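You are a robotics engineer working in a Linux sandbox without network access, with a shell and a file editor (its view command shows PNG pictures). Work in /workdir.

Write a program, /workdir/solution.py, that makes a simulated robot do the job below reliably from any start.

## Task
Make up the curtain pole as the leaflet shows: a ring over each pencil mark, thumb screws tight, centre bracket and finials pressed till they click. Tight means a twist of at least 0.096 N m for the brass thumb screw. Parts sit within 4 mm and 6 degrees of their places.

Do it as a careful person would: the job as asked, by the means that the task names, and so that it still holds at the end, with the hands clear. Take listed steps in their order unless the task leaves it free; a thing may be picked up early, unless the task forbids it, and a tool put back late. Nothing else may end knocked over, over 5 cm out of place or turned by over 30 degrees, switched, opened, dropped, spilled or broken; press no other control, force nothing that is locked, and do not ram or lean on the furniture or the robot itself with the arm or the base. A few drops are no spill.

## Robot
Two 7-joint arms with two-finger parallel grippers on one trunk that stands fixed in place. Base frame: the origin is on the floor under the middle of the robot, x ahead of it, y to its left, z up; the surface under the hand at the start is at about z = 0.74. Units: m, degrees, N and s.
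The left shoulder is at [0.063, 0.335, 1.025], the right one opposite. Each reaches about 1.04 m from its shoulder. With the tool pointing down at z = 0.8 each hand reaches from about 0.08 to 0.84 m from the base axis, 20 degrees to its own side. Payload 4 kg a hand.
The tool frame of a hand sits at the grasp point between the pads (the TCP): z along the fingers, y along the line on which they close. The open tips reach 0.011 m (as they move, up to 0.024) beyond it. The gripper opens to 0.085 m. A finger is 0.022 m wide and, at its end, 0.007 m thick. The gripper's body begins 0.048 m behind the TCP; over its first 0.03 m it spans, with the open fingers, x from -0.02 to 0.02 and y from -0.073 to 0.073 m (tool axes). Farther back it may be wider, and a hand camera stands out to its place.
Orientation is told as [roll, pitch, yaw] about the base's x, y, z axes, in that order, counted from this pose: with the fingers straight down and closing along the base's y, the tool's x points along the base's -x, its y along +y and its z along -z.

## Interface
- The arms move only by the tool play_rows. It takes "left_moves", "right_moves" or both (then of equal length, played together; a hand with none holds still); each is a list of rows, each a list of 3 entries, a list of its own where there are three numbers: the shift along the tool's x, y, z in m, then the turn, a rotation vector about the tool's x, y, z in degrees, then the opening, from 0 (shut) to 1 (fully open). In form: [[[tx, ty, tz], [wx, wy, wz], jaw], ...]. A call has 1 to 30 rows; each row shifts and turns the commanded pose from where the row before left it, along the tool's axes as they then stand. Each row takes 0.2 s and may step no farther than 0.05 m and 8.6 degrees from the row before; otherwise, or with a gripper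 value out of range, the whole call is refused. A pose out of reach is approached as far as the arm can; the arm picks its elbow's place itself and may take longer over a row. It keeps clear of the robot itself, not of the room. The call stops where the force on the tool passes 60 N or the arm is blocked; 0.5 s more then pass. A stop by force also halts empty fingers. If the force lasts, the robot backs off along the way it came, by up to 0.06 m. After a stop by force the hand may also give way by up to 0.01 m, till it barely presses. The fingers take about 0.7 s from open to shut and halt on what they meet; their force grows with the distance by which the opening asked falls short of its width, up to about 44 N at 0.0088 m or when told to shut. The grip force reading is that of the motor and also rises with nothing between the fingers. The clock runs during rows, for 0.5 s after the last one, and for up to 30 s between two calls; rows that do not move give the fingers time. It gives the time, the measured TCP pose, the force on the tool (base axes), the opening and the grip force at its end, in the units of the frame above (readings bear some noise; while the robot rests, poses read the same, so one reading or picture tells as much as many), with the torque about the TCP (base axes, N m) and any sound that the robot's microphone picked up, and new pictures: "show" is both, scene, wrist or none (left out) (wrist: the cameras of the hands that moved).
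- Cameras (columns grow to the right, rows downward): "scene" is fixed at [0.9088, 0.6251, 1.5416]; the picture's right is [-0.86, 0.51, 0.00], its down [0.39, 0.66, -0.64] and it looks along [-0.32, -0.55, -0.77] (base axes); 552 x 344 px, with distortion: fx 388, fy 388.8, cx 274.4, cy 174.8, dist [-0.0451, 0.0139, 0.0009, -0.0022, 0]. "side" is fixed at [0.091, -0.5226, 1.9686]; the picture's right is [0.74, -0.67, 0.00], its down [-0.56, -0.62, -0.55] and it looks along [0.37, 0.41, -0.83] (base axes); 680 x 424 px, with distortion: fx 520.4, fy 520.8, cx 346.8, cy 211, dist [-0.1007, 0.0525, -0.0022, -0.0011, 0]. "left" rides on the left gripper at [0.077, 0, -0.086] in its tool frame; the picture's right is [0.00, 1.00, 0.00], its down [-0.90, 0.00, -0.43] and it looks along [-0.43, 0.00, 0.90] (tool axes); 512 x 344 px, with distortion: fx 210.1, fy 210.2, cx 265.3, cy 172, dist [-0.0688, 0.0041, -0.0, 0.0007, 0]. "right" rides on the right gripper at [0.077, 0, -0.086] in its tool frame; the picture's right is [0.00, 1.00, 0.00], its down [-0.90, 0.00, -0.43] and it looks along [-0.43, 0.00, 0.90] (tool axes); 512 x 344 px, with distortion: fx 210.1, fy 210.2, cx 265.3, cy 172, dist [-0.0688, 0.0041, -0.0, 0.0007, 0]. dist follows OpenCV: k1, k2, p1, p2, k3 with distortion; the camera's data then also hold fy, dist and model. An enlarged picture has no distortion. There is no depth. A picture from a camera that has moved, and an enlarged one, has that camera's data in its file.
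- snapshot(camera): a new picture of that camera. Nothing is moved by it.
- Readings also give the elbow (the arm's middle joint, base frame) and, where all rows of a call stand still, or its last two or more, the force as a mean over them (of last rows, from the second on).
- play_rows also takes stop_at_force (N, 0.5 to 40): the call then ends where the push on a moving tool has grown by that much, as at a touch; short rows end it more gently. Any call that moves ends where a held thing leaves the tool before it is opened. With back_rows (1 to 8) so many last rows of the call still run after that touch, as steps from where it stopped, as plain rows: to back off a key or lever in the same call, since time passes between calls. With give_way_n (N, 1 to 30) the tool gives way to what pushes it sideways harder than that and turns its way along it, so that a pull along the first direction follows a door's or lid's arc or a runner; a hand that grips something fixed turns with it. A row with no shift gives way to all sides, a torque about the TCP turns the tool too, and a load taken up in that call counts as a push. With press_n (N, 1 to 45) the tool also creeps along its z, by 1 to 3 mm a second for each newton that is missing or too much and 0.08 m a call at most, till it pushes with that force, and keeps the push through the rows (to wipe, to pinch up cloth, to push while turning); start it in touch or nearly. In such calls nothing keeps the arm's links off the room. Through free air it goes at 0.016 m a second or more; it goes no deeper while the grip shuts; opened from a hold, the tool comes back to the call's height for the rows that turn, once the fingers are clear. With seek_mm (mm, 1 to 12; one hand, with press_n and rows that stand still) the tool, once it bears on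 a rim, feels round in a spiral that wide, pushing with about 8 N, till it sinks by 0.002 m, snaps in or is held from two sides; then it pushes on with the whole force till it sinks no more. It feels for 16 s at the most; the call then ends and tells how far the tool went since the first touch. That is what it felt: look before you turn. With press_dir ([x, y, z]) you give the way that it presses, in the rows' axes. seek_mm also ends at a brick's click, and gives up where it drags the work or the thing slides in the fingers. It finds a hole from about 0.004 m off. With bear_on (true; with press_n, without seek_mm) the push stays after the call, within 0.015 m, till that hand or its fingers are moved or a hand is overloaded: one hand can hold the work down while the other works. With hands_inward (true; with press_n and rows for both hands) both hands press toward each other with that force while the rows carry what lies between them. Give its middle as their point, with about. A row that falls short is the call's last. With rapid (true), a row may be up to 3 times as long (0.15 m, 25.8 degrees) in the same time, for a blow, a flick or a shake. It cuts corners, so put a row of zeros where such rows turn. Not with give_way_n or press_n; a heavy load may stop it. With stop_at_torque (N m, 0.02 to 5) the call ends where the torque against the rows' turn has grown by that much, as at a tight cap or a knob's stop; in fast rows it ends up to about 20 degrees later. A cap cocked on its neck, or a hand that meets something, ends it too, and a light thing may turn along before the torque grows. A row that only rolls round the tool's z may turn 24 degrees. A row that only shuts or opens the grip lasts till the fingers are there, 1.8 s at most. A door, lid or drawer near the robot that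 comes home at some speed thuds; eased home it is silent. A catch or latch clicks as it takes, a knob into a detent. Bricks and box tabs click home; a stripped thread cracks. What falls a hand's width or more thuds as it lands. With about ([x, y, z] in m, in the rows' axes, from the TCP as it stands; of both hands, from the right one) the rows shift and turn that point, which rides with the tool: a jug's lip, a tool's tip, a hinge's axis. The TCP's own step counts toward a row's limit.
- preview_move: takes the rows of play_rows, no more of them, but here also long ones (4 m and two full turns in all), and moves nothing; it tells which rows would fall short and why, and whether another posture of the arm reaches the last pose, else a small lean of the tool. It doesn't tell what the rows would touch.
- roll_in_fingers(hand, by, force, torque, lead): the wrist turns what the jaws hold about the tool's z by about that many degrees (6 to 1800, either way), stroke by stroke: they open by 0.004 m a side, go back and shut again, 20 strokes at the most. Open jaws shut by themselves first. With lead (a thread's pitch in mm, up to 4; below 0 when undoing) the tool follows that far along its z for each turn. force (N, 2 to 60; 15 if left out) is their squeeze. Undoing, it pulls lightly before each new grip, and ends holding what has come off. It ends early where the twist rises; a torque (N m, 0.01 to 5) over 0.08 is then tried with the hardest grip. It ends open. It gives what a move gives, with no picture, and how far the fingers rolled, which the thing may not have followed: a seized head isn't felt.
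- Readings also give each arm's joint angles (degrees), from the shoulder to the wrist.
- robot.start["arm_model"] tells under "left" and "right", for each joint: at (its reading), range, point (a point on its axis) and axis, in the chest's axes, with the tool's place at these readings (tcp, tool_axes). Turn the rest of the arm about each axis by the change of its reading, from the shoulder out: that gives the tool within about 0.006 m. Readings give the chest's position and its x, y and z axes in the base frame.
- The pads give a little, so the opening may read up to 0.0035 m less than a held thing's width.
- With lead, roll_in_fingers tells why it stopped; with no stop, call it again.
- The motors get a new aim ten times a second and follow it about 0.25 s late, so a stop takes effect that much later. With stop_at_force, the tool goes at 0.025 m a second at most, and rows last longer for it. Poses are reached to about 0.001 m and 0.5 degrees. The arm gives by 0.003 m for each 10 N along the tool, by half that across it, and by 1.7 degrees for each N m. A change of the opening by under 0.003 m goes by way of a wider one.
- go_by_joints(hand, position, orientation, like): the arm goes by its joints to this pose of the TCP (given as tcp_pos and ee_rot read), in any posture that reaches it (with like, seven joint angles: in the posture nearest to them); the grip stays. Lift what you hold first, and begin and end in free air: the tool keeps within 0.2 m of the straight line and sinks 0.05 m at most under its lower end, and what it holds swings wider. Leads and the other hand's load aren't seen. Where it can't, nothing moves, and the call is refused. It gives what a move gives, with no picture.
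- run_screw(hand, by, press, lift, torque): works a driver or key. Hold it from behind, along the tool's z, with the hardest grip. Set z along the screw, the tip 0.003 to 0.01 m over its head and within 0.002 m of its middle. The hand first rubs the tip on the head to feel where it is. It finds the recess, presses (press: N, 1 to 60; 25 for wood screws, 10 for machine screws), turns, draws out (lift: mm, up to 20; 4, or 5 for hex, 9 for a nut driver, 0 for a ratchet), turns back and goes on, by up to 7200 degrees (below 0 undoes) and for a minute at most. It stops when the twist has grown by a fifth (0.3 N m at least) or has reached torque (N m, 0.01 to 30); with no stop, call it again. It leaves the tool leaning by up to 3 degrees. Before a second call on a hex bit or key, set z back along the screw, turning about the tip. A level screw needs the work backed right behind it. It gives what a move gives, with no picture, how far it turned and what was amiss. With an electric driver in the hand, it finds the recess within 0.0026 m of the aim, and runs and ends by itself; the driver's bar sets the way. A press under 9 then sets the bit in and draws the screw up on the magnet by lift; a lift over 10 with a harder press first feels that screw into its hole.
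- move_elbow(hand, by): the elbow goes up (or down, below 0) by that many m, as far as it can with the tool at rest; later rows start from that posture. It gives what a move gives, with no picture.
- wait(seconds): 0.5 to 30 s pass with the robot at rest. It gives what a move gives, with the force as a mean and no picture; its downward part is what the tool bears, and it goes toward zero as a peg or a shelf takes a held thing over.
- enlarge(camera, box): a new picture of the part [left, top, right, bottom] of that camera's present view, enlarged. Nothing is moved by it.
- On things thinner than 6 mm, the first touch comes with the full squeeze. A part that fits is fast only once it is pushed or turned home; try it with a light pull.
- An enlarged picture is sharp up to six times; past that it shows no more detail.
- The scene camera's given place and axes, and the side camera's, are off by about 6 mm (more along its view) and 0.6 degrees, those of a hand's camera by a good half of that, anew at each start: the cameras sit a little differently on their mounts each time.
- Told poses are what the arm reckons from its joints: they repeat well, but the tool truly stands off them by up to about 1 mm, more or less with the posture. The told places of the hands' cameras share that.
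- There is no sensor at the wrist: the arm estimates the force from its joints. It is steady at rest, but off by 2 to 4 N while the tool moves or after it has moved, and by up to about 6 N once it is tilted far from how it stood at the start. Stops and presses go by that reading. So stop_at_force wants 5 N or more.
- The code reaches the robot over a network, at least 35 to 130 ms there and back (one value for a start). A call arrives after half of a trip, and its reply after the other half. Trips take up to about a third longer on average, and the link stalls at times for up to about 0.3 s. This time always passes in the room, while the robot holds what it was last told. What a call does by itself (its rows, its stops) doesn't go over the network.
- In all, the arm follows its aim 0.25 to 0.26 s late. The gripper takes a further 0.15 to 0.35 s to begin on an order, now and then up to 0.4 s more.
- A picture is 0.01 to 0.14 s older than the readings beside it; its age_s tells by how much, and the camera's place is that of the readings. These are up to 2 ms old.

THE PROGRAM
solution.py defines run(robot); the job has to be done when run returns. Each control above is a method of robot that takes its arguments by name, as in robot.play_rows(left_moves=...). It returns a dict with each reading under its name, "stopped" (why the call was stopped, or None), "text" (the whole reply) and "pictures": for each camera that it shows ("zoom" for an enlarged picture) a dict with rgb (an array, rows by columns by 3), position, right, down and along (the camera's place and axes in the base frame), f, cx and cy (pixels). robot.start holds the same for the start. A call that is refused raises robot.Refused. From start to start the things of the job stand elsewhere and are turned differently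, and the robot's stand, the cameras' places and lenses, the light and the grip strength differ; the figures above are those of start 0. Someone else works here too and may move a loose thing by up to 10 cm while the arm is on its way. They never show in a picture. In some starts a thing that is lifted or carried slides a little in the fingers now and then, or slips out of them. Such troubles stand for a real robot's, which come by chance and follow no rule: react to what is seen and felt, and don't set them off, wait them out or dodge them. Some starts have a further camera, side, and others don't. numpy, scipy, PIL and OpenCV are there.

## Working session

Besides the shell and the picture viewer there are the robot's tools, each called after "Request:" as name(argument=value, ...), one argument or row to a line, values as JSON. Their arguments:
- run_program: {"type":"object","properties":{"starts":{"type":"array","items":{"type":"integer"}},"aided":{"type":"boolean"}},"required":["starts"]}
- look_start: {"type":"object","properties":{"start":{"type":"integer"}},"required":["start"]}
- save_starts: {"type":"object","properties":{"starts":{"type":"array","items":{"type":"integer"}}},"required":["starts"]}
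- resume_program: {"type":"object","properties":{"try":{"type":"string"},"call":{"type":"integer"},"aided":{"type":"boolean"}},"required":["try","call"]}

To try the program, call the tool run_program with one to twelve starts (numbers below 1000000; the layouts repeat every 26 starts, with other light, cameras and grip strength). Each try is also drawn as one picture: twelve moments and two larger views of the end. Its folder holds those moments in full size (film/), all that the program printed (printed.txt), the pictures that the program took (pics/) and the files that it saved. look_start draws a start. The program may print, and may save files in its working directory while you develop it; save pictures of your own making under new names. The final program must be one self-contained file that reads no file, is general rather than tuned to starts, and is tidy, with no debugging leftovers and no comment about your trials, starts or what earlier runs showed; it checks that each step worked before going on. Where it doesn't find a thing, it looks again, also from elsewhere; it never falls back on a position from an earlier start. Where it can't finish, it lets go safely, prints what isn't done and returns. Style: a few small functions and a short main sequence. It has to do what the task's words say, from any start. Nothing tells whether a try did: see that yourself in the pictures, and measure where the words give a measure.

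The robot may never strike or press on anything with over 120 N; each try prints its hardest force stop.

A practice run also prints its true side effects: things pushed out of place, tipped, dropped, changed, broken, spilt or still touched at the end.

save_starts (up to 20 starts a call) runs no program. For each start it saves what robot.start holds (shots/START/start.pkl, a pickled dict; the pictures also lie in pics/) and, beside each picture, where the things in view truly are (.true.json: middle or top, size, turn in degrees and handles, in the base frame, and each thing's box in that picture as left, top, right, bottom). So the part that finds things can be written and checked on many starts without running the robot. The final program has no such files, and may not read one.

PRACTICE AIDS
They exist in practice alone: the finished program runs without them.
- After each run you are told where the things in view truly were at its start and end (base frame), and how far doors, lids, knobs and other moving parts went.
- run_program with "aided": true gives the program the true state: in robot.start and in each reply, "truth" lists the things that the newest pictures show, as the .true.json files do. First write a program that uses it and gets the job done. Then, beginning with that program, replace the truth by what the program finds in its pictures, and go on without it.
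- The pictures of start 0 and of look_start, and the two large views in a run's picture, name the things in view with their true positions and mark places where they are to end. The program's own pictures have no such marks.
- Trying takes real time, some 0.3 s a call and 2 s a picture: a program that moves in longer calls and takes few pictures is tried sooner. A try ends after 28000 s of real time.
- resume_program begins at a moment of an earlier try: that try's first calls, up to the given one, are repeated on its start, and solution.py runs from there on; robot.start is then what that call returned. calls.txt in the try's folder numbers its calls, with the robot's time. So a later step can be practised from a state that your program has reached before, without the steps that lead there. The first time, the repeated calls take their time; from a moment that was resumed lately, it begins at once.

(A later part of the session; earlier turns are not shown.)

Request:
run_program(
  starts=[365,372,379,386],
  aided=true,
)

```text
start 365: the program ran to its end; ended at 3252 s after 1788 calls; force stops 0; side effects: cp end1 is still touched; picture: runs/041_start365/film.png
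truly, at the start (base frame, m): oak batten middle [0.775, -0.169, 0.758], turned 91.0 degrees; half pole middle [0.62, -0.084, 0.764], turned -173.0 degrees; end bracket middle [0.665, -0.363, 0.779], turned 57.0 degrees; half pole middle [0.672, -0.083, 0.764], turned -173.0 degrees; end bracket middle [0.692, -0.276, 0.779], turned -36.0 degrees; brass curtain ring middle [0.562, 0.263, 0.778], turned -87.0 degrees; brass curtain ring middle [0.564, 0.229, 0.778], turned -87.0 degrees; brass curtain ring middle [0.565, 0.194, 0.778], turned -87.0 degrees; brass curtain ring middle [0.567, 0.161, 0.778], turned -87.0 degrees; brass curtain ring middle [0.568, 0.127, 0.778], turned -87.0 degrees; brass curtain ring middle [0.57, 0.093, 0.778], turned -87.0 degrees; centre bracket middle [0.658, -0.52, 0.781], turned -145.0 degrees; brass thumb screw middle [0.524, 0.323, 0.751], turned -86.0 degrees; brass ball finial middle [0.569, -0.293, 0.765], turned 135.0 degrees; brass thumb screw middle [0.757, 0.204, 0.751], turned 111.0 degrees; brass ball finial middle [0.571, -0.41, 0.765], turned -113.0 degrees
truly, at the end (base frame, m): oak batten middle [0.788, -0.165, 0.758], turned 89.0 degrees; half pole middle [0.794, -0.054, 0.827], turned 174.0 degrees; end bracket middle [0.69, -0.404, 0.754], turned 22.0 degrees; half pole middle [0.788, -0.275, 0.827], turned 177.0 degrees; end bracket middle [0.792, 0.089, 0.847], turned -91.0 degrees; brass curtain ring middle [0.791, -0.1, 0.818], turned -92.0 degrees; brass curtain ring middle [0.796, -0.049, 0.817], turned -67.0 degrees; brass curtain ring middle [0.787, -0.316, 0.815], turned -92.0 degrees; brass curtain ring middle [0.797, -0.013, 0.815], turned -92.0 degrees; brass curtain ring middle [0.789,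 -0.272, 0.816], turned -91.0 degrees; brass curtain ring middle [0.787, -0.228, 0.818], turned -92.0 degrees; centre bracket middle [0.788, -0.165, 0.805], turned -91.0 degrees; brass thumb screw middle [0.789, -0.145, 0.855], turned -142.0 degrees; brass ball finial middle [0.569, -0.293, 0.765], turned 135.0 degrees; brass thumb screw middle [0.788, -0.185, 0.855], turned 11.0 degrees; brass ball finial middle [0.571, -0.41, 0.765], turned -113.0 degrees
right half pole: the right hand does not hold the part
right half pole: the half pole has shifted in the fingers
right thumb screw: the right hand does not hold the part
right thumb screw: no good grip on the thumb screw
left ring 3: the left hand does not hold the part
right ring 1: the right hand does not hold the part
right ring 2: stopped (left hand): the held thing left the tool; the commanded pose is now the measured one
right ring 2: stopped in row 3 (right hand): the held thing left the tool; the commanded pose is now the measured one
right ring 3: no good grip on the ring
right ring 3: the ring is not where it was
left end bracket: the left hand does not hold the part
left end bracket: the half pole is not in its place
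 2087, in held_level
    moves = [([pole.pose @ hold @ shift(z=-0.06), pole.pose @ hold], [0.03]) for hold in holds]
               ^^^^^^^^^
AttributeError: 'NoneType' object has no attribute 'pose'

start 372: the program ran to its end; ended at 3064 s after 1674 calls; force stops 0; side effects: none; picture: runs/041_start372/film.png
truly, at the start (base frame, m): oak batten middle [0.809, 0.015, 0.758], turned -90.0 degrees; half pole middle [0.58, 0.001, 0.764], turned -180.0 degrees; end bracket middle [0.698, -0.251, 0.779], turned 17.0 degrees; half pole middle [0.633, -0.004, 0.764], turned -180.0 degrees; end bracket middle [0.579, -0.167, 0.779], turned 50.0 degrees; brass curtain ring middle [0.57, 0.344, 0.778], turned -79.0 degrees; brass curtain ring middle [0.577, 0.311, 0.778], turned -79.0 degrees; brass curtain ring middle [0.583, 0.277, 0.778], turned -79.0 degrees; brass curtain ring middle [0.589, 0.244, 0.778], turned -79.0 degrees; brass curtain ring middle [0.595, 0.211, 0.778], turned -79.0 degrees; brass curtain ring middle [0.601, 0.177, 0.778], turned -79.0 degrees; centre bracket middle [0.642, -0.195, 0.781], turned -77.0 degrees; brass thumb screw middle [0.758, 0.316, 0.751], turned 81.0 degrees; brass ball finial middle [0.708, -0.043, 0.765], turned 138.0 degrees; brass thumb screw middle [0.735, 0.338, 0.751], turned -153.0 degrees; brass ball finial middle [0.681, -0.306, 0.765], turned 94.0 degrees
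truly, at the end (base frame, m): oak batten middle [0.811, 0.016, 0.758], turned -90.0 degrees; half pole middle [0.811, 0.126, 0.829], turned 179.0 degrees; end bracket middle [0.81, -0.179, 0.803], turned 89.0 degrees; half pole middle [0.81, -0.095, 0.829], turned 1.0 degrees; end bracket middle [0.812, 0.211, 0.803], turned 90.0 degrees; brass curtain ring middle [0.811, -0.137, 0.818], turned 89.0 degrees; brass curtain ring middle [0.809, -0.093, 0.818], turned -91.0 degrees; brass curtain ring middle [0.811, -0.049, 0.819], turned -92.0 degrees; brass curtain ring middle [0.812, 0.167, 0.818], turned -91.0 degrees; brass curtain ring middle [0.81, 0.123, 0.818], turned -91.0 degrees; brass curtain ring middle [0.812, 0.079, 0.819], turned -91.0 degrees; centre bracket middle [0.811, 0.016, 0.805], turned -90.0 degrees; brass thumb screw middle [0.811, 0.036, 0.855], turned 129.0 degrees; brass ball finial middle [0.812, 0.245, 0.829], turned 1.0 degrees; brass thumb screw middle [0.811, -0.004, 0.855], turned 157.0 degrees; brass ball finial middle [1.052, -0.107, 0.758], turned 85.0 degrees
left half pole: the left hand does not hold the part
right thumb screw: the right hand does not hold the part
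left ring 1: the left hand does not hold the part
right ring 2: the right hand does not hold the part
right ring 3: no good grip on the ring
left end bracket: the left hand does not hold the part
right end bracket: no good grip on the end bracket
right end bracket: the right hand does not hold the part
right finial: the right hand does not hold the part
right finial: no finial is to be seen
right finial: no finial is to be seen
right finial: no good grip on the finial
right finial: no finial is to be seen
right finial: no finial is to be seen
right finial: no finial is to be seen
right finial: no finial is to be seen
right finial: no good grip on the finial
right finial: no finial is to be seen
NOT DONE right finial

start 379: the program ran to its end; ended at 2421 s after 1276 calls; force stops 0; side effects: none; picture: runs/041_start379/film.png
truly, at the start (base frame, m): oak batten middle [0.821, -0.077, 0.758], turned -100.0 degrees; half pole middle [0.574, -0.072, 0.764], turned -176.0 degrees; end bracket middle [0.701, -0.081, 0.779], turned -39.0 degrees; half pole middle [0.626, -0.074, 0.764], turned -176.0 degrees; end bracket middle [0.78, -0.382, 0.779], turned -89.0 degrees; brass curtain ring middle [0.578, 0.343, 0.778], turned -86.0 degrees; brass curtain ring middle [0.58, 0.309, 0.778], turned -86.0 degrees; brass curtain ring middle [0.583, 0.275, 0.778], turned -86.0 degrees; brass curtain ring middle [0.586, 0.241, 0.778], turned -86.0 degrees; brass curtain ring middle [0.588, 0.208, 0.778], turned -86.0 degrees; brass curtain ring middle [0.591, 0.174, 0.778], turned -86.0 degrees; centre bracket middle [0.673, -0.481, 0.781], turned 90.0 degrees; brass thumb screw middle [0.656, 0.19, 0.751], turned 105.0 degrees; brass ball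 finial middle [0.57, -0.491, 0.765], turned 149.0 degrees; brass thumb screw middle [0.685, 0.452, 0.751], turned -121.0 degrees; brass ball finial middle [0.568, -0.247, 0.765], turned 78.0 degrees
truly, at the end (base frame, m): oak batten middle [0.822, -0.077, 0.758], turned -100.0 degrees; half pole middle [0.856, 0.067, 0.779], turned -5.0 degrees; end bracket middle [0.701, -0.081, 0.779], turned -39.0 degrees; half pole middle [0.844, 0.031, 0.827], turned -15.0 degrees; end bracket middle [0.78, -0.382, 0.779], turned -89.0 degrees; brass curtain ring middle [0.578, 0.343, 0.778], turned -86.0 degrees; brass curtain ring middle [0.58, 0.309, 0.778], turned -86.0 degrees; brass curtain ring middle [0.583, 0.275, 0.778], turned -86.0 degrees; brass curtain ring middle [0.586, 0.241, 0.778], turned -86.0 degrees; brass curtain ring middle [0.588, 0.208, 0.778], turned -86.0 degrees; brass curtain ring middle [0.591, 0.174, 0.778], turned -86.0 degrees; centre bracket middle [0.822, -0.077, 0.805], turned 80.0 degrees; brass thumb screw middle [0.656, 0.19, 0.751], turned 105.0 degrees; brass ball finial middle [0.57, -0.491, 0.765], turned 149.0 degrees; brass thumb screw middle [0.685, 0.452, 0.751], turned -121.0 degrees; brass ball finial middle [0.568, -0.247, 0.765], turned 78.0 degrees
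left half pole: the left hand does not hold the part
right half pole: no good grip on the half pole
right half pole: no good grip on the half pole
right half pole: no good grip on the half pole
right half pole: no good grip on the half pole
right half pole: no good grip on the half pole
right half pole: no good grip on the half pole
right half pole: no good grip on the half pole
right half pole: no good grip on the half pole
right half pole: no good grip on the half pole
right half pole: no good grip on the half pole
NOT DONE right half pole

start 386: the program ran to its end; ended at 2916 s after 1512 calls; force stops 0; side effects: cp end0 is still touched; picture: runs/041_start386/film.png
truly, at the start (base frame, m): oak batten middle [0.856, -0.06, 0.758], turned -87.0 degrees; half pole middle [0.677, 0.058, 0.764], turned -170.0 degrees; end bracket middle [0.732, -0.176, 0.779], turned 91.0 degrees; half pole middle [0.729, 0.061, 0.764], turned -170.0 degrees; end bracket middle [0.595, -0.302, 0.779], turned -69.0 degrees; brass curtain ring middle [0.584, 0.324, 0.778], turned -93.0 degrees; brass curtain ring middle [0.582, 0.29, 0.778], turned -93.0 degrees; brass curtain ring middle [0.58, 0.256, 0.778], turned -93.0 degrees; brass curtain ring middle [0.578, 0.222, 0.778], turned -93.0 degrees; brass curtain ring middle [0.576, 0.188, 0.778], turned -93.0 degrees; brass curtain ring middle [0.574, 0.154, 0.778], turned -93.0 degrees; centre bracket middle [0.73, -0.307, 0.781], turned -31.0 degrees; brass thumb screw middle [0.535, 0.088, 0.751], turned -108.0 degrees; brass ball finial middle [0.622, -0.145, 0.765], turned -8.0 degrees; brass thumb screw middle [0.605, 0.413, 0.751], turned 147.0 degrees; brass ball finial middle [0.551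, -0.451, 0.765], turned 22.0 degrees
truly, at the end (base frame, m): oak batten middle [0.857, -0.06, 0.758], turned -87.0 degrees; half pole middle [0.852, 0.05, 0.827], turned 179.0 degrees; end bracket middle [0.585, 0.38, 0.997], turned 90.0 degrees; half pole middle [0.866, -0.17, 0.827], turned 8.0 degrees; end bracket middle [0.595, -0.302, 0.779], turned -69.0 degrees; brass curtain ring middle [0.861, -0.124, 0.818], turned -86.0 degrees; brass curtain ring middle [0.87, -0.212, 0.815], turned -86.0 degrees; brass curtain ring middle [0.851, 0.092, 0.815], turned -87.0 degrees; brass curtain ring middle [0.852, 0.048, 0.816], turned -87.0 degrees; brass curtain ring middle [0.866, -0.168, 0.816], turned 94.0 degrees; brass curtain ring middle [0.854, 0.004, 0.818], turned -87.0 degrees; centre bracket middle [0.857, -0.06, 0.805], turned -87.0 degrees; brass thumb screw middle [0.856, -0.04, 0.855], turned 110.0 degrees; brass ball finial middle [0.622, -0.145, 0.765], turned -8.0 degrees; brass thumb screw middle [0.858, -0.08, 0.855], turned 94.0 degrees; brass ball finial middle [0.551, -0.451, 0.765], turned 22.0 degrees
right half pole: the right hand does not hold the part
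right thumb screw: the right hand does not hold the part
left ring 2: the left hand does not hold the part
right ring 1: the right hand does not hold the part
right ring 2: the right hand fell short
right ring 3: no good grip on the ring
right ring 3: the left hand does not hold the part
right ring 3: the left hand does not hold the part
left end bracket: the end bracket has shifted in the fingers
left end bracket: the left hand fell short
left end bracket: the left hand fell short
left end bracket: the left hand fell short
left end bracket: the left hand fell short
left end bracket: the left hand fell short
left end bracket: the left hand fell short
left end bracket: the left hand fell short
left end bracket: the left hand fell short
left end bracket: the left hand fell short
NOT DONE left end bracket
left hand: the left hand fell short
```

```bash
cd /workdir; cp -r dev dev_bak7; for s in 365 372 379 386; do echo "=== $s"; grep -nE "^TROUBLE|REFUSED|^STEP|FORCED|leant|SCHEDULE|NOT DONE|END" runs/041_start$s/log.txt | cut -c1-200; done
```

```text
=== 365
1:SCHEDULE {4: 0, 6: 0, 10: 0, 9: 1, 13: 0, 15: 1} ['ring', 'thumb screw']
2:STEP 0 finding the parts
238:STEP 1 making room
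241:STEP 2 centre bracket
278:STEP 3 left half pole
324:STEP 4 right half pole
336:FORCED DROP half pole 0 [ 0.672 -0.083  0.825]
844:STEP 5 left thumb screw
873:STEP 6 right thumb screw
885:FORCED DROP thumb screw 0 [0.759 0.202 0.812]
1070:FORCED DRAG thumb screw [0.68 0.14 0.75]
1287:STEP 7 left ring 1
1341:STEP 8 left ring 2
1394:STEP 9 left ring 3
1406:FORCED DROP ring 1 [0.773 0.073 0.857]
1661:STEP 10 right ring 1
1673:FORCED DROP ring 0 [0.568 0.126 0.838]
1900:STEP 11 right ring 2
2282:STEP 12 right ring 3
2284:FORCED DRAG ring [0.815 0.103 0.742]
2641:STEP 13 left end bracket
2657:FORCED DROP end bracket 0 [ 0.664 -0.363  0.836]
2956:    if not attempt(cell,name,*step): builtins.print('NOT DONE',name); break
2974:END real 4502 calls 1788 pics 684
=== 372
1:SCHEDULE {3: 0, 6: 0, 11: 0, 7: 1, 13: 0, 16: 1} ['ring', 'end bracket']
2:STEP 0 finding the parts
248:STEP 1 making room
251:STEP 2 centre bracket
288:STEP 3 left half pole
300:FORCED DROP half pole 0 [0.582 0.003 0.824]
543:STEP 4 right half pole
586:STEP 5 left thumb screw
616:STEP 6 right thumb screw
630:FORCED DROP thumb screw 0 [0.733 0.339 0.81 ]
848:STEP 7 left ring 1
863:FORCED DROP ring 1 [0.814 0.255 0.859]
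1070:STEP 8 left ring 2
1166:STEP 9 left ring 3
1216:STEP 10 right ring 1
1315:STEP 11 right ring 2
1329:FORCED DROP ring 0 [0.577 0.312 0.834]
1544:STEP 12 right ring 3
1546:FORCED DRAG ring [0.889 0.307 0.742]
1749:STEP 13 left end bracket
1761:FORCED DROP end bracket 0 [ 0.699 -0.251  0.838]
1969:STEP 14 right end bracket
1971:FORCED DRAG end bracket [ 0.71  -0.295  0.754]
2276:STEP 15 left finial
2356:STEP 16 right finial
2369:FORCED DROP finial 1 [ 0.807 -0.235  0.869]
2743:STEP 99 withdraw
2746:END real 4137 calls 1674 pics 635
=== 379
1:SCHEDULE {3: 1, 6: 0, 12: 0, 9: 0, 13: 0, 15: 1} ['ring', 'end bracket']
2:STEP 0 finding the parts
284:STEP 1 making room
287:STEP 2 centre bracket
317:STEP 3 left half pole
331:FORCED DROP half pole 1 [0.848 0.073 0.871]
612:STEP 4 right half pole
2343:STEP 99 withdraw
2346:END real 3376 calls 1276 pics 572
=== 386
1:SCHEDULE {4: 0, 6: 0, 8: 0, 10: 0, 13: 1, 15: 1} ['ring', 'thumb screw']
2:STEP 0 finding the parts
248:STEP 1 making room
251:STEP 2 centre bracket
286:STEP 3 left half pole
354:STEP 4 right half pole
366:FORCED DROP half pole 0 [0.729 0.061 0.824]
611:STEP 5 left thumb screw
641:STEP 6 right thumb screw
655:FORCED DROP thumb screw 0 [0.605 0.413 0.81 ]
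855:STEP 7 left ring 1
911:STEP 8 left ring 2
922:FORCED DROP ring 0 [0.575 0.188 0.838]
1125:STEP 9 left ring 3
1179:STEP 10 right ring 1
1192:FORCED DROP ring 0 [0.581 0.289 0.838]
1401:STEP 11 right ring 2
1640:STEP 12 right ring 3
1642:FORCED DRAG ring [0.667 0.278 0.757]
2104:STEP 13 left end bracket
2121:FORCED DROP end bracket 1 [0.842 0.19  0.848]
2668:STEP 99 withdraw
2675:END real 4612 calls 1512 pics 586
```

```bash
cd /workdir/dev; cat i_steps.py k_main.py
```

```text
# ---------------------------------------------------------------- places on the batten (end is 1 or -1, along its y)

POLE_START, POLE_END, SLEEVE_MIDDLE, SHOE_STOP = 0.002, 0.204, 0.02, 0.1945
DROOP = 2.3          # degrees by which a half pole hangs in the centre bracket until its end bracket carries it
THREAD, THREAD_LENGTH = 6 * 360, 0.006     # from a thumb screw's first touch to its seat
FLUTES = 24
HANGING = POLE_RADIUS + RING_WIRE - RING_RADIUS


def facing(end):
    return turn(Z, 90 - 90 * end)


def sleeve(end):
    """The frame about which a half pole tilts; y points to the pole's tip."""
    return facing(end) @ shift(0, SLEEVE_MIDDLE, POLE_AXIS)


def pole_place(end, droop=0.0):
    return sleeve(end) @ turn(X, -droop) @ shift(y=POLE_START - SLEEVE_MIDDLE)


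def screw_place(end, to_go=0.0):
    return shift(0, SLEEVE_MIDDLE * end, POLE_AXIS + POLE_RADIUS + THREAD_LENGTH * to_go / THREAD)


def around(pole, y, drop=0.0):
    """The place of a ring that is around a seated pole, at this distance along the batten."""
    start, along = pole.local[:3, 3], pole.local[:3, 1]
    return pose(start + along * (y - start[1]) / along[1] + drop * Z)


def seated_at(cell, kind, place):
    middle = pose(kind.middle)
    return next((t for t in cell.seated(kind) if apart(t.place @ middle, place @ middle)[0] < 0.012), None)


def pole_at(cell, end):
    return seated_at(cell, POLE, pole_place(end))


def arm_at(cell, end):
    return cell.arms["left" if end > 0 else "right"]


def rehang_rings(cell, end):
    """The rings follow their half pole."""
    pole = pole_at(cell, end)
    for ring in cell.seated(RING):
        if ring.place[1, 3] * end > 0:
            ring.local, ring.place = (around(pole, T[1, 3], HANGING) for T in (ring.local, ring.place))


def check_pole(arms, end, droop_spread=0.3):
    """Look at a seated half pole, which has some play in its sleeve."""
    cell = arms[0].cell
    pole, swung = pole_at(cell, end), [turn(Z, degrees * e) for degrees in (1.2, 2.4) for e in ENDS]
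    pictures = [arm.look(apply(pole.pose, box((0, 130, 0), (16, 180, 16)))) for arm in arms]
    fits = fits_from(pictures, pole, (0.4, 2, 0.4, droop_spread, 0, 1), cell.batten.pose @ sleeve(end), swung)
    pole.missing = not accept(pole, *fits[0])
    expect(not pole.missing, "the half pole is not in its place")
    rehang_rings(cell, end)


# ---------------------------------------------------------------- pressing, holding down and checking

def hand_boxes(T, gap):
    """The room that a hand takes, roughly."""
    return [(T @ shift(x, 0, z), size) for x, z, size in (
        (0, 0.005, (0.03, gap + 0.03, 0.045)), (0, -0.05, (0.042, 0.6 * gap + 0.085, 0.07)),
        (0, -0.2, (0.088, 0.088, 0.24)), (0.07, -0.135, (0.07, 0.09, 0.125)))]


def bring_tips(arm, points, direction, beside):
    """Bring the shut fingers just short of one of these points of the work, to push along a direction (batten
    frame), clear of the other hand at the poses `beside`. Gives the poses by which to go back."""
    cell = arm.cell
    toward = [cell.batten.pose @ pose(point, Rotation.align_vectors(direction, -Z)[0].as_matrix()) for point in points]
    tips = [tip for T in toward for tip in tip_poses(T @ shift(z=0.007), (0, 20, 35, 50))]
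    moves = [([T @ shift(z=-0.06), T, T], [0, 0]) for T in tips]
    room = [(T, np.add(size, 0.04)) for tool in beside for T, size in hand_boxes(tool, arm.other.gap)]
    cost, k = easiest(arm, moves, cell.obstacles(more=room))
    expect(np.isfinite(cost), "no room to press on the work")
    arm.open_to(0)
    arm.travel(*moves[k][0])
    arm.go(moves[k][0][-1])
    return moves[k][0][1::-1]


@contextlib.contextmanager
def held_down(arm, end, beside=()):
    """While this arm pushes along the batten at one end, the other holds it down toward the other end."""
    helper = arm.other
    points = [(0, -0.238 * end, PLATE_TOP), (-0.02, -0.238 * end, PLATE_TOP), (-0.028, -0.13 * end, 0.022)]
    back = bring_tips(helper, points, -Z, [arm.pose, *beside])
    helper.bear_down(25)
    try:
        yield
    finally:
        helper.move(shift(z=0.03) @ helper.pose)
        helper.aim = helper.pose
    helper.go(back[-1])


def press_till_click(arm, part, direction, forces):
    """Press along a direction, harder each time, until the part has been heard to click."""
    for newtons in forces:
        if not part.fast:
            arm.push(direction, newtons)


def push_with_tips(arm, part, point, direction, forces):
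    """Push a seated part home by a point of it: gently, and then with these forces until it clicks."""
    back = bring_tips(arm, [apply(part.local, point)], direction, [arm.other.pose])
    arm.cell.pressed = part
    arm.push(direction, 8, slack=0.012 + apart(part.local, part.place)[0])
    press_till_click(arm, part, direction, forces)
    arm.go(*back)


def push_inward(cell, part, point, end, forces=()):
    arm = arm_at(cell, end)
    arm.park()
    with held_down(arm, end):
        push_with_tips(arm, part, point, -end * Y, forces)


def look_over(cell, y):
    """Bring the nearer hand's camera before this place along the batten; gives the arm."""
    target = apply(cell.batten.pose, (0, y, 0.07))
    arm = arm_at(cell, target[1] + 0.06)
    arm.other.park()
    view = viewpoint(target, yaw_of(cell.batten.pose), 55, 0.22)
    if np.any(np.greater(apart(arm.pose, view), (0.05, 10))):
        arm.travel(view)
    return arm


def sits(arm, part, lenient=False):
    """Whether a part is seen within 3 mm of its place along the batten, near it otherwise, and hardly turned."""
    middle = apply(part.place, part.kind.middle)
    check_batten(arm, middle[1])
    picture = arm.look(apply(part.pose, part.kind.corners), 0.012)
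    spread = (1.5, 3, 1, 3, 0, 5) if part.kind is RING else (1.5, 3, 1, 1, 1, 1)
    frame = arm.cell.batten.pose @ pose(apply(part.local, part.kind.middle))
    part.missing = not accept(part, *fits_from([picture], part, spread, frame, NEARBY)[0])
    expect(not part.missing, f"the {part.kind.name} is not to be seen in its place")
    sure = part.kind is not RING or see_seam(picture, part)
    error, degrees = apply(part.local, part.kind.middle) - middle, apart(part.local, part.place)[1]
    log('    PLACE', part.kind.name, sure, np.round(error * 1000, 1), np.round(rotvec(part.local @ inv(part.place)), 1))
    return abs(error[1]) < 0.003 and np.linalg.norm(error) < 0.007 and (degrees < 15 if lenient else degrees < 5 and sure)


def confirm(cell, part, mend):
    """Look at a part that has been left on the batten, and mend its seat if need be.
    A ring that is still slightly rolled after that does not hold up the job."""
    for tries_left in (3, 2, 1, 0):
        if sits(look_over(cell, apply(part.place, part.kind.middle)[1]), part, part.kind is RING and not tries_left):
            part.local = part.place
            return
        expect(tries_left, f"the {part.kind.name} is not in its place")
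        mend()


def slide_in(arm, start, home, direction, newtons):
    """Slide the load from one pose on the batten to another, a little past it, and see that it got there."""
    arm.cell.pressed = arm.load
    for _ in range(3):
        line_up(arm, start)
        arm.move(tool_for(arm, pose(0.003 * direction) @ home), speed=0.025, stop_at_force=newtons)
        if arm.load.fast:
            return
        check_batten(arm, home[1, 3])
        check_grip(arm)
        see_load(arm)
        log('    SHORT', (home[:3, 3] - on_batten(arm.cell, arm.load)[:3, 3]) * 1000)
        if (home[:3, 3] - on_batten(arm.cell, arm.load)[:3, 3]) @ direction < 0.003:
            return
    raise Trouble(f"the {arm.load.kind.name} does not go in")


# ---------------------------------------------------------------- the leaflet's steps
# Each step does what is still to be done of it, and then looks at the result.

def make_room(cell):
    """Parts that the growing work would hem in are first moved to where the hands can get at them."""
    work = Thing(WORK, np.eye(4))
    work.carrier = cell.batten
    for thing in cell.loose(SCREW) + cell.loose(END) + cell.loose(FINIAL):
        now = Planner(cell, thing)
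        cell.things.append(work)
        later, places = Planner(cell, thing), resting_places(cell, thing)
        cell.things.remove(work)
        if later.way_from(thing.pose, later.every).cost > now.way_from(thing.pose, now.every).cost + 12:
            way = now.by_relay(now.every, places, 1)
            if way is not NO_WAY:
                carry(way)
                set_down(way.arm, way.path[0])


def fit_centre_bracket(cell):
    home = shift(z=PLATE_TOP)
    if not seated_at(cell, CENTRE, home):
        start = shift(z=0.022) @ home
        arm = fetch(cell, CENTRE, [start, home])
        slide_in(arm, start, shift(z=0.003) @ home, -Z, 8)
        press_till_click(arm, arm.load, -Z, (12, 20))
        let_go(arm, cell.batten, home)
    bracket = seated_at(cell, CENTRE, home)

    def press():
        push_with_tips(look_over(cell, 0), bracket, (0, 0, BLOCK_TOP - PLATE_TOP), -Z, (15, 28, 40))

    confirm(cell, bracket, press)
    if not bracket.fast:
        press()
    expect(bracket.fast, "the centre bracket has not clicked")


def fit_pole(cell, end):
    home = pole_place(end)
    if not pole_at(cell, end):
        start = home @ shift(y=0.042)
        arm = fetch(cell, POLE, [start, home], [arm_at(cell, end)])
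        with held_down(arm, end, [tool_for(arm, home)]):
            slide_in(arm, start, home, -end * Y, 14)
            arm.load.place = pole_place(end, DROOP)
            let_go(arm, cell.batten, arm.load.place)
    pole = pole_at(cell, end)
    confirm(cell, pole, lambda: push_inward(cell, pole, (0, 0.216, 0), end))


def start_screw(cell, end):
    """Stand a thumb screw in its hole and give it the first part of a turn."""
    resting = screw_place(end, THREAD)
    start = shift(z=0.009) @ resting
    arm = fetch(cell, SCREW, [start, resting, resting @ turn(Z, -20), resting @ turn(Z, -40)])
    arm.load.place = screw_place(end)
    for _ in range(3):
        line_up(arm, start)
        arm.move(tool_for(arm, shift(z=-0.005) @ resting), speed=0.01, stop_at_force=5)
        height = on_batten(cell, arm.load)[2, 3] - resting[2, 3]
        log('    screw rests at', height * 1000)
        if height < 0.0014:
            break
    arm.move(*[tool_for(arm, shift(z=height - 0.002) @ resting @ turn(Z, -a)) for a in range(0, 41, 8)])
    let_go(arm, cell.batten, screw_place(end, THREAD - 40))


def flute_phase(picture, screw):
    """Where the flutes of a screw's knob stand, as an angle in which a whole turn is one flute."""
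    a = np.linspace(0, 2 * np.pi, 240, endpoint=False)
    rim = np.stack([np.c_[r * np.cos(a), r * np.sin(a), np.full(len(a), 0.0217)] for r in (0.0085, 0.009, 0.0095)])
    uv = picture.pixels(apply(picture.view @ screw.pose, rim))
    level = np.log(picture.colours(uv).sum(2) + 10)
    level -= ndimage.uniform_filter1d(level, len(a) // FLUTES, mode="wrap")
    return np.degrees(np.angle(np.sum(level * ~picture.under(picture.blind, uv) * np.exp(1j * FLUTES * a))))


def swings(cell, end, heading, grip, degrees):
    """Tool poses that turn a seated screw clockwise, about this heading of the hand."""
    steps = np.linspace(degrees / 2, -degrees / 2, int(degrees / 8.4) + 2)
    return [cell.batten.pose @ screw_place(end) @ turn(Z, heading + a) @ grip.pose for a in steps]


def stroke(arm, tools):
    """Grip the knob, turn it through these tool poses, let go and swing back."""
    arm.open_to(0)
    expect(abs(arm.gap - SCREW.grips[0].width) < 0.003, "the fingers have missed the thumb screw")
    arm.move(*tools[1:], spin=45)
    arm.opening = 0.028
    arm.play(arm.still() + arm.rows(tools[-2::-1], 0.1, 45))


def see_knob(arm, screw):
    """Follow the batten, which may shift a little under the strokes, by the knob between the fingers."""
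    picture = arm.look(apply(screw.pose, (0, 0, 0.018)), 0.02)
    local = screw.local
    screw.missing = not accept(screw, *fit([picture], screw, (5, 5, 0.1, 0.1, 0.1, 0), 0.007))
    expect(not screw.missing, "the thumb screw is not in its hole")
    drift, phase = screw.pose @ inv(local) @ inv(arm.cell.batten.pose), flute_phase(picture, screw)
    arm.cell.batten.pose, screw.local = drift @ arm.cell.batten.pose, local
    return phase


def reach_knob(cell, screw, end):
    """Bring a hand over a screw's knob; gives the arm, and the heading and grip that suit the strokes."""
    choices = [(arm, heading, grip) for arm in cell.arms.values() for heading in range(-60, 61, 15) for grip in SCREW.grips[:3]]
    moves = [swings(cell, end, heading, grip, 80)[::2] for _, heading, grip in choices]
    obstacles = cell.obstacles([screw])
    costs = [c[0].cost([m[0] @ shift(z=-0.06)] + m, [0.028] * len(m), obstacles) for c, m in zip(choices, moves)]
    expect(np.isfinite(min(costs)), "no room to turn the thumb screw")
    (arm, heading, grip), tools = choices[np.argmin(costs)], moves[np.argmin(costs)]
    arm.other.park()
    arm.travel(tools[0] @ shift(z=-0.06), *tools)
    arm.open_to(0.034)
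    check_batten(arm, 0)
    see_knob(arm, screw)
    arm.go(swings(cell, end, heading, grip, 80)[0])
    return arm, heading, grip


def tighten_screw(cell, screw, end):
    """Turn a started screw with long strokes to near its seat, then with short ones until the pads, at their
    hardest grip, slip on the knob twice running: that takes about twice the twist that counts as tight."""
    arm, heading, grip = reach_knob(cell, screw, end)
    to_go = min((screw.local[2, 3] - screw.place[2, 3]) / THREAD_LENGTH, 1) * THREAD
    for count in range(int(to_go - 100) // 80):
        if count % 6 == 0:
            see_knob(arm, screw)
            arm.settle(swings(cell, end, heading, grip, 80)[0])
        stroke(arm, swings(cell, end, heading, grip, 80))
        screw.local = screw_place(end, to_go - 80 * (count + 1))
    slips, short = 0, 1.5 * 360 / FLUTES
    arm.go(*swings(cell, end, heading + 25, grip, 30), swings(cell, end, heading, grip, short)[0])
    phase = see_knob(arm, screw)
    for _ in range(int(1.2 * THREAD / short)):
        arm.settle(swings(cell, end, heading, grip, short)[0])
        stroke(arm, swings(cell, end, heading, grip, short))
        before, phase = phase, see_knob(arm, screw)
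        slips = slips + 1 if abs((phase - before + 180) % 360 - 180) < 50 else 0
        log('    flute', round((phase - before) % 360), slips)
        if slips == 2:
            screw.local, screw.fast = screw.place, True
            break
    arm.go(arm.aim @ shift(z=-0.06))
    expect(screw.fast, "the thumb screw does not get tight")


def fit_screw(cell, end):
    if not seated_at(cell, SCREW, screw_place(end)):
        start_screw(cell, end)
    screw = seated_at(cell, SCREW, screw_place(end))
    if not screw.fast:
        tighten_screw(cell, screw, end)
    confirm(cell, screw, lambda: tighten_screw(cell, screw, end))


def lower_ring(arm, end, y, drop=0.0):
    """Take the ring, which is around the pole, to this place along it, and let it go once it bears on the pole.
    Let go above the pole or to one side of it, it would roll, and its eyelet would not hang straight down."""
    pole = pole_at(arm.cell, end)
    arm.go(tool_for(arm, around(pole, y, drop)), speed=0.08)
    check_load(arm)
    check_batten(arm, y)
    check_pole([arm], end)
    bearing = around(pole, y, HANGING - 0.001)
    check_reach(arm, [around(pole, y, drop), bearing])
    arm.go(tool_for(arm, bearing), speed=0.02)
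    for _ in range(4):
        error = inv(bearing) @ on_batten(arm.cell, arm.load)
        roll = rotvec(error)[1] + np.degrees(error[0, 3] / (RING_RADIUS - RING_WIRE))
        log('    READY', np.round(error[:3, 3] * 1000, 2), np.round(rotvec(error), 1), round(roll, 1))
        if abs(roll) < 1.2 and abs(error[1, 3]) < 0.0012 and abs(error[2, 3]) < 0.0006:
            break
        arm.trim(tool_for(arm, bearing))
    arm.load.place = around(pole, y, HANGING)
    let_go(arm, arm.cell.batten, arm.load.place)


def shift_ring(cell, ring, end, y):
    """Ease a ring that hangs amiss just off the pole, and hang it anew; whatever happens, it is left on the pole."""
    pole, drop = pole_at(cell, end), HANGING + 0.0025
    path = [cell.batten.pose @ T for T in (ring.local, around(pole, ring.local[1, 3], drop), around(pole, y, drop))]
    planner = Planner(cell, ring)
    ways = ranked(planner.brought(planner.taken(way, ring.pose), path) for way in planner.usual)
    way = cheapest(way for way in ways if np.allclose(way.here, way.there))
    expect(way is not NO_WAY, "no room to shift the ring")
    grasp(way)
    try:
        way.arm.go(tool_for(way.arm, around(pole, on_batten(cell, ring)[1, 3], drop)), speed=0.03)
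        lower_ring(way.arm, end, y, drop)
    finally:
        if way.arm.load:
            let_go(way.arm, cell.batten, on_batten(cell, ring))


def hang_ring(cell, end, mark):
    pole, y = pole_at(cell, end), mark * end
    if not seated_at(cell, RING, around(pole, y, HANGING)):
        arm = fetch(cell, RING, [around(pole, 0.24 * end), around(pole, y), around(pole, y, HANGING + 0.0006)])
        check_pole([arm], end)
        arm.go(tool_for(arm, around(pole, 0.24 * end)))
        lower_ring(arm, end, y)
    ring = seated_at(cell, RING, around(pole, y, HANGING))
    confirm(cell, ring, lambda: shift_ring(cell, ring, end, y))


@contextlib.contextmanager
def held_level(arm, end, beside):
    """While this arm works at the pose `beside`, the other takes the drooping pole between two rings and levels it."""
    cell, helper, pole = arm.cell, arm.other, pole_at(arm.cell, end)
    point = np.array([0, (MARKS[0] + MARKS[1]) / 2 - POLE_START, 0])
    holds = [pose(point) @ turn(Y, -roll * end) @ Grip((0, 0, 0), -90, -skew, 0.016, 0.008).pose
             for skew in (15, 0, 30) for roll in (70, 55, 40)]
    moves = [([pole.pose @ hold @ shift(z=-0.06), pole.pose @ hold], [0.03]) for hold in holds]
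    cost, k = easiest(helper, moves, cell.obstacles([pole], hand_boxes(beside, arm.gap)))
    expect(np.isfinite(cost), "no room to lift the half pole")
    helper.open_to(0.03)
    helper.travel(*moves[k][0])
    check_pole([helper, arm], end, 0.5)
    helper.settle(pole.pose @ holds[k])
    for opening in (0.0215, 0.018, 0.0145, 0):       # by steps, since a jerk would roll the rings
        helper.open_to(opening)
    in_hand = inv(helper.pose) @ pole.pose
    pole.pose = helper.pose @ shift(y=-apply(in_hand, point)[1]) @ in_hand
    for _ in range(3):
        pivot, in_hand = cell.batten.pose @ sleeve(end), inv(helper.pose) @ pole.pose
        lift = pose(R=Rotation.align_vectors(Y, (inv(pivot) @ pole.pose)[:3, 1])[0].as_matrix())
        helper.settle(pivot @ lift @ inv(pivot) @ helper.pose)
        pole.pose = helper.pose @ in_hand
        check_pole([helper, arm], end, 1)
        if apart(around(pole, POLE_END * end), shift(0, POLE_END * end, POLE_AXIS))[0] < 0.001:
            break
    yield
    helper.open_to(0.03)
    helper.go(helper.pose @ shift(z=-0.06))


def slide_into_shoe(arm, end, start, home):
    """Lower the end bracket onto the batten beyond the pole's tip, and slide it over the pole into its shoe."""
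    for _ in range(3):
        line_up(arm, start)
        arm.move(tool_for(arm, shift(z=-0.008) @ start), speed=0.008, stop_at_force=6)
        sunk = on_batten(arm.cell, arm.load)[2, 3] - PLATE_TOP - 0.0005
        arm.move(tool_for(arm, shift(0, -0.003 * end, sunk) @ home), speed=0.02, stop_at_force=10)
        check_batten(arm, 0.17 * end)
        check_grip(arm)
        if on_batten(arm.cell, arm.load)[1, 3] * end < SHOE_STOP + 0.008:
            return
        arm.go(tool_for(arm, shift(z=-0.004) @ start), speed=0.04)
    raise Trouble("the end bracket does not go into its shoe")


def fit_end_bracket(cell, end):
    home = shift(0, SHOE_STOP * end, PLATE_TOP)
    if not seated_at(cell, END, home):
        start = shift(0, 0.04 * end, 0.004) @ home
        beyond = shift(y=0.016 * end) @ start
        arm = fetch(cell, END, [beyond, start, shift(z=-0.004) @ start, home], [arm_at(cell, end)])
        with held_level(arm, end, tool_for(arm, home)):
            arm.go(tool_for(arm, beyond))
            slide_into_shoe(arm, end, start, home)
        let_go(arm, cell.batten, home)
    bracket, pole = seated_at(cell, END, home), pole_at(cell, end)
    pole.local = pole.place = pole_place(end, 0.3)
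    rehang_rings(cell, end)
    confirm(cell, bracket, lambda: push_inward(cell, bracket, (0, 0.007 * end, 0.02), end))


def fit_finial(cell, end):
    home = facing(end) @ shift(0, POLE_END, POLE_AXIS) @ turn(X, -90)
    if not seated_at(cell, FINIAL, home):
        start = home @ shift(z=0.022)
        arm = fetch(cell, FINIAL, [start, home], [arm_at(cell, end)])
        with held_down(arm, end, [tool_for(arm, home)]):
            slide_in(arm, start, home @ shift(z=0.003), -end * Y, 8)
            press_till_click(arm, arm.load, -end * Y, (10, 14))
            let_go(arm, cell.batten, home)
    finial = seated_at(cell, FINIAL, home)

    def press():
        push_inward(cell, finial, (0, 0, 0.05), end, (12, 18))

    confirm(cell, finial, press)
    if not finial.fast:
        press()
    expect(finial.fast, "the finial has not clicked")


# ---------------------------------------------------------------- the job

TRIES = 10


def leaflet():
    """The steps of the job in their order: what each is called, and how it is done."""
    sides = list(zip(("left", "right"), ENDS))
    return ([("centre bracket", fit_centre_bracket)]
            + [(f"{side} half pole", fit_pole, end) for side, end in sides]
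            + [(f"{side} thumb screw", fit_screw, end) for side, end in sides]
            + [(f"{side} ring {k + 1}", hang_ring, end, mark) for side, end in sides for k, mark in enumerate(MARKS)]
            + [(f"{side} end bracket", fit_end_bracket, end) for side, end in sides]
            + [(f"{side} finial", fit_finial, end) for side, end in sides])


def done(cell, name, action, *arguments):
    """Carry out an action; gives whether it worked, and says why if it did not."""
    try:
        action(*arguments)
    except (Trouble, cell.robot.Refused, np.linalg.LinAlgError) as trouble:
        print(f"{name}: {trouble}")
        return False
    return True


def attempt(cell, name, step, *arguments):
    """Do a step; after a trouble, take stock anew and try again."""
    for tries in range(TRIES):
        cell.variety = 2.0 * max(tries - 1, 0)
        if (not tries or done(cell, name, recover, cell)) and done(cell, name, step, cell, *arguments):
            return True
    return False


def withdraw(cell):
    """Leave the hands empty and clear of the work."""
    for action in (back_off, put_away, Arm.park):
        for arm in cell.arms.values():
            done(cell, f"{arm.side} hand", action, arm)


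def run(robot):
    cell = Cell(robot)
    checks = [(f"last check of the {name}", *step) for name, *step in leaflet()]
    steps = [("finding the parts", get_ready), ("making room", make_room)] + leaflet() + checks
    while steps and attempt(cell, *steps[0]):
        steps.pop(0)
    withdraw(cell)
    print("Not done: " + ", ".join(step[0] for step in steps[:len(leaflet())]) if steps else "The curtain pole is made up.")
```

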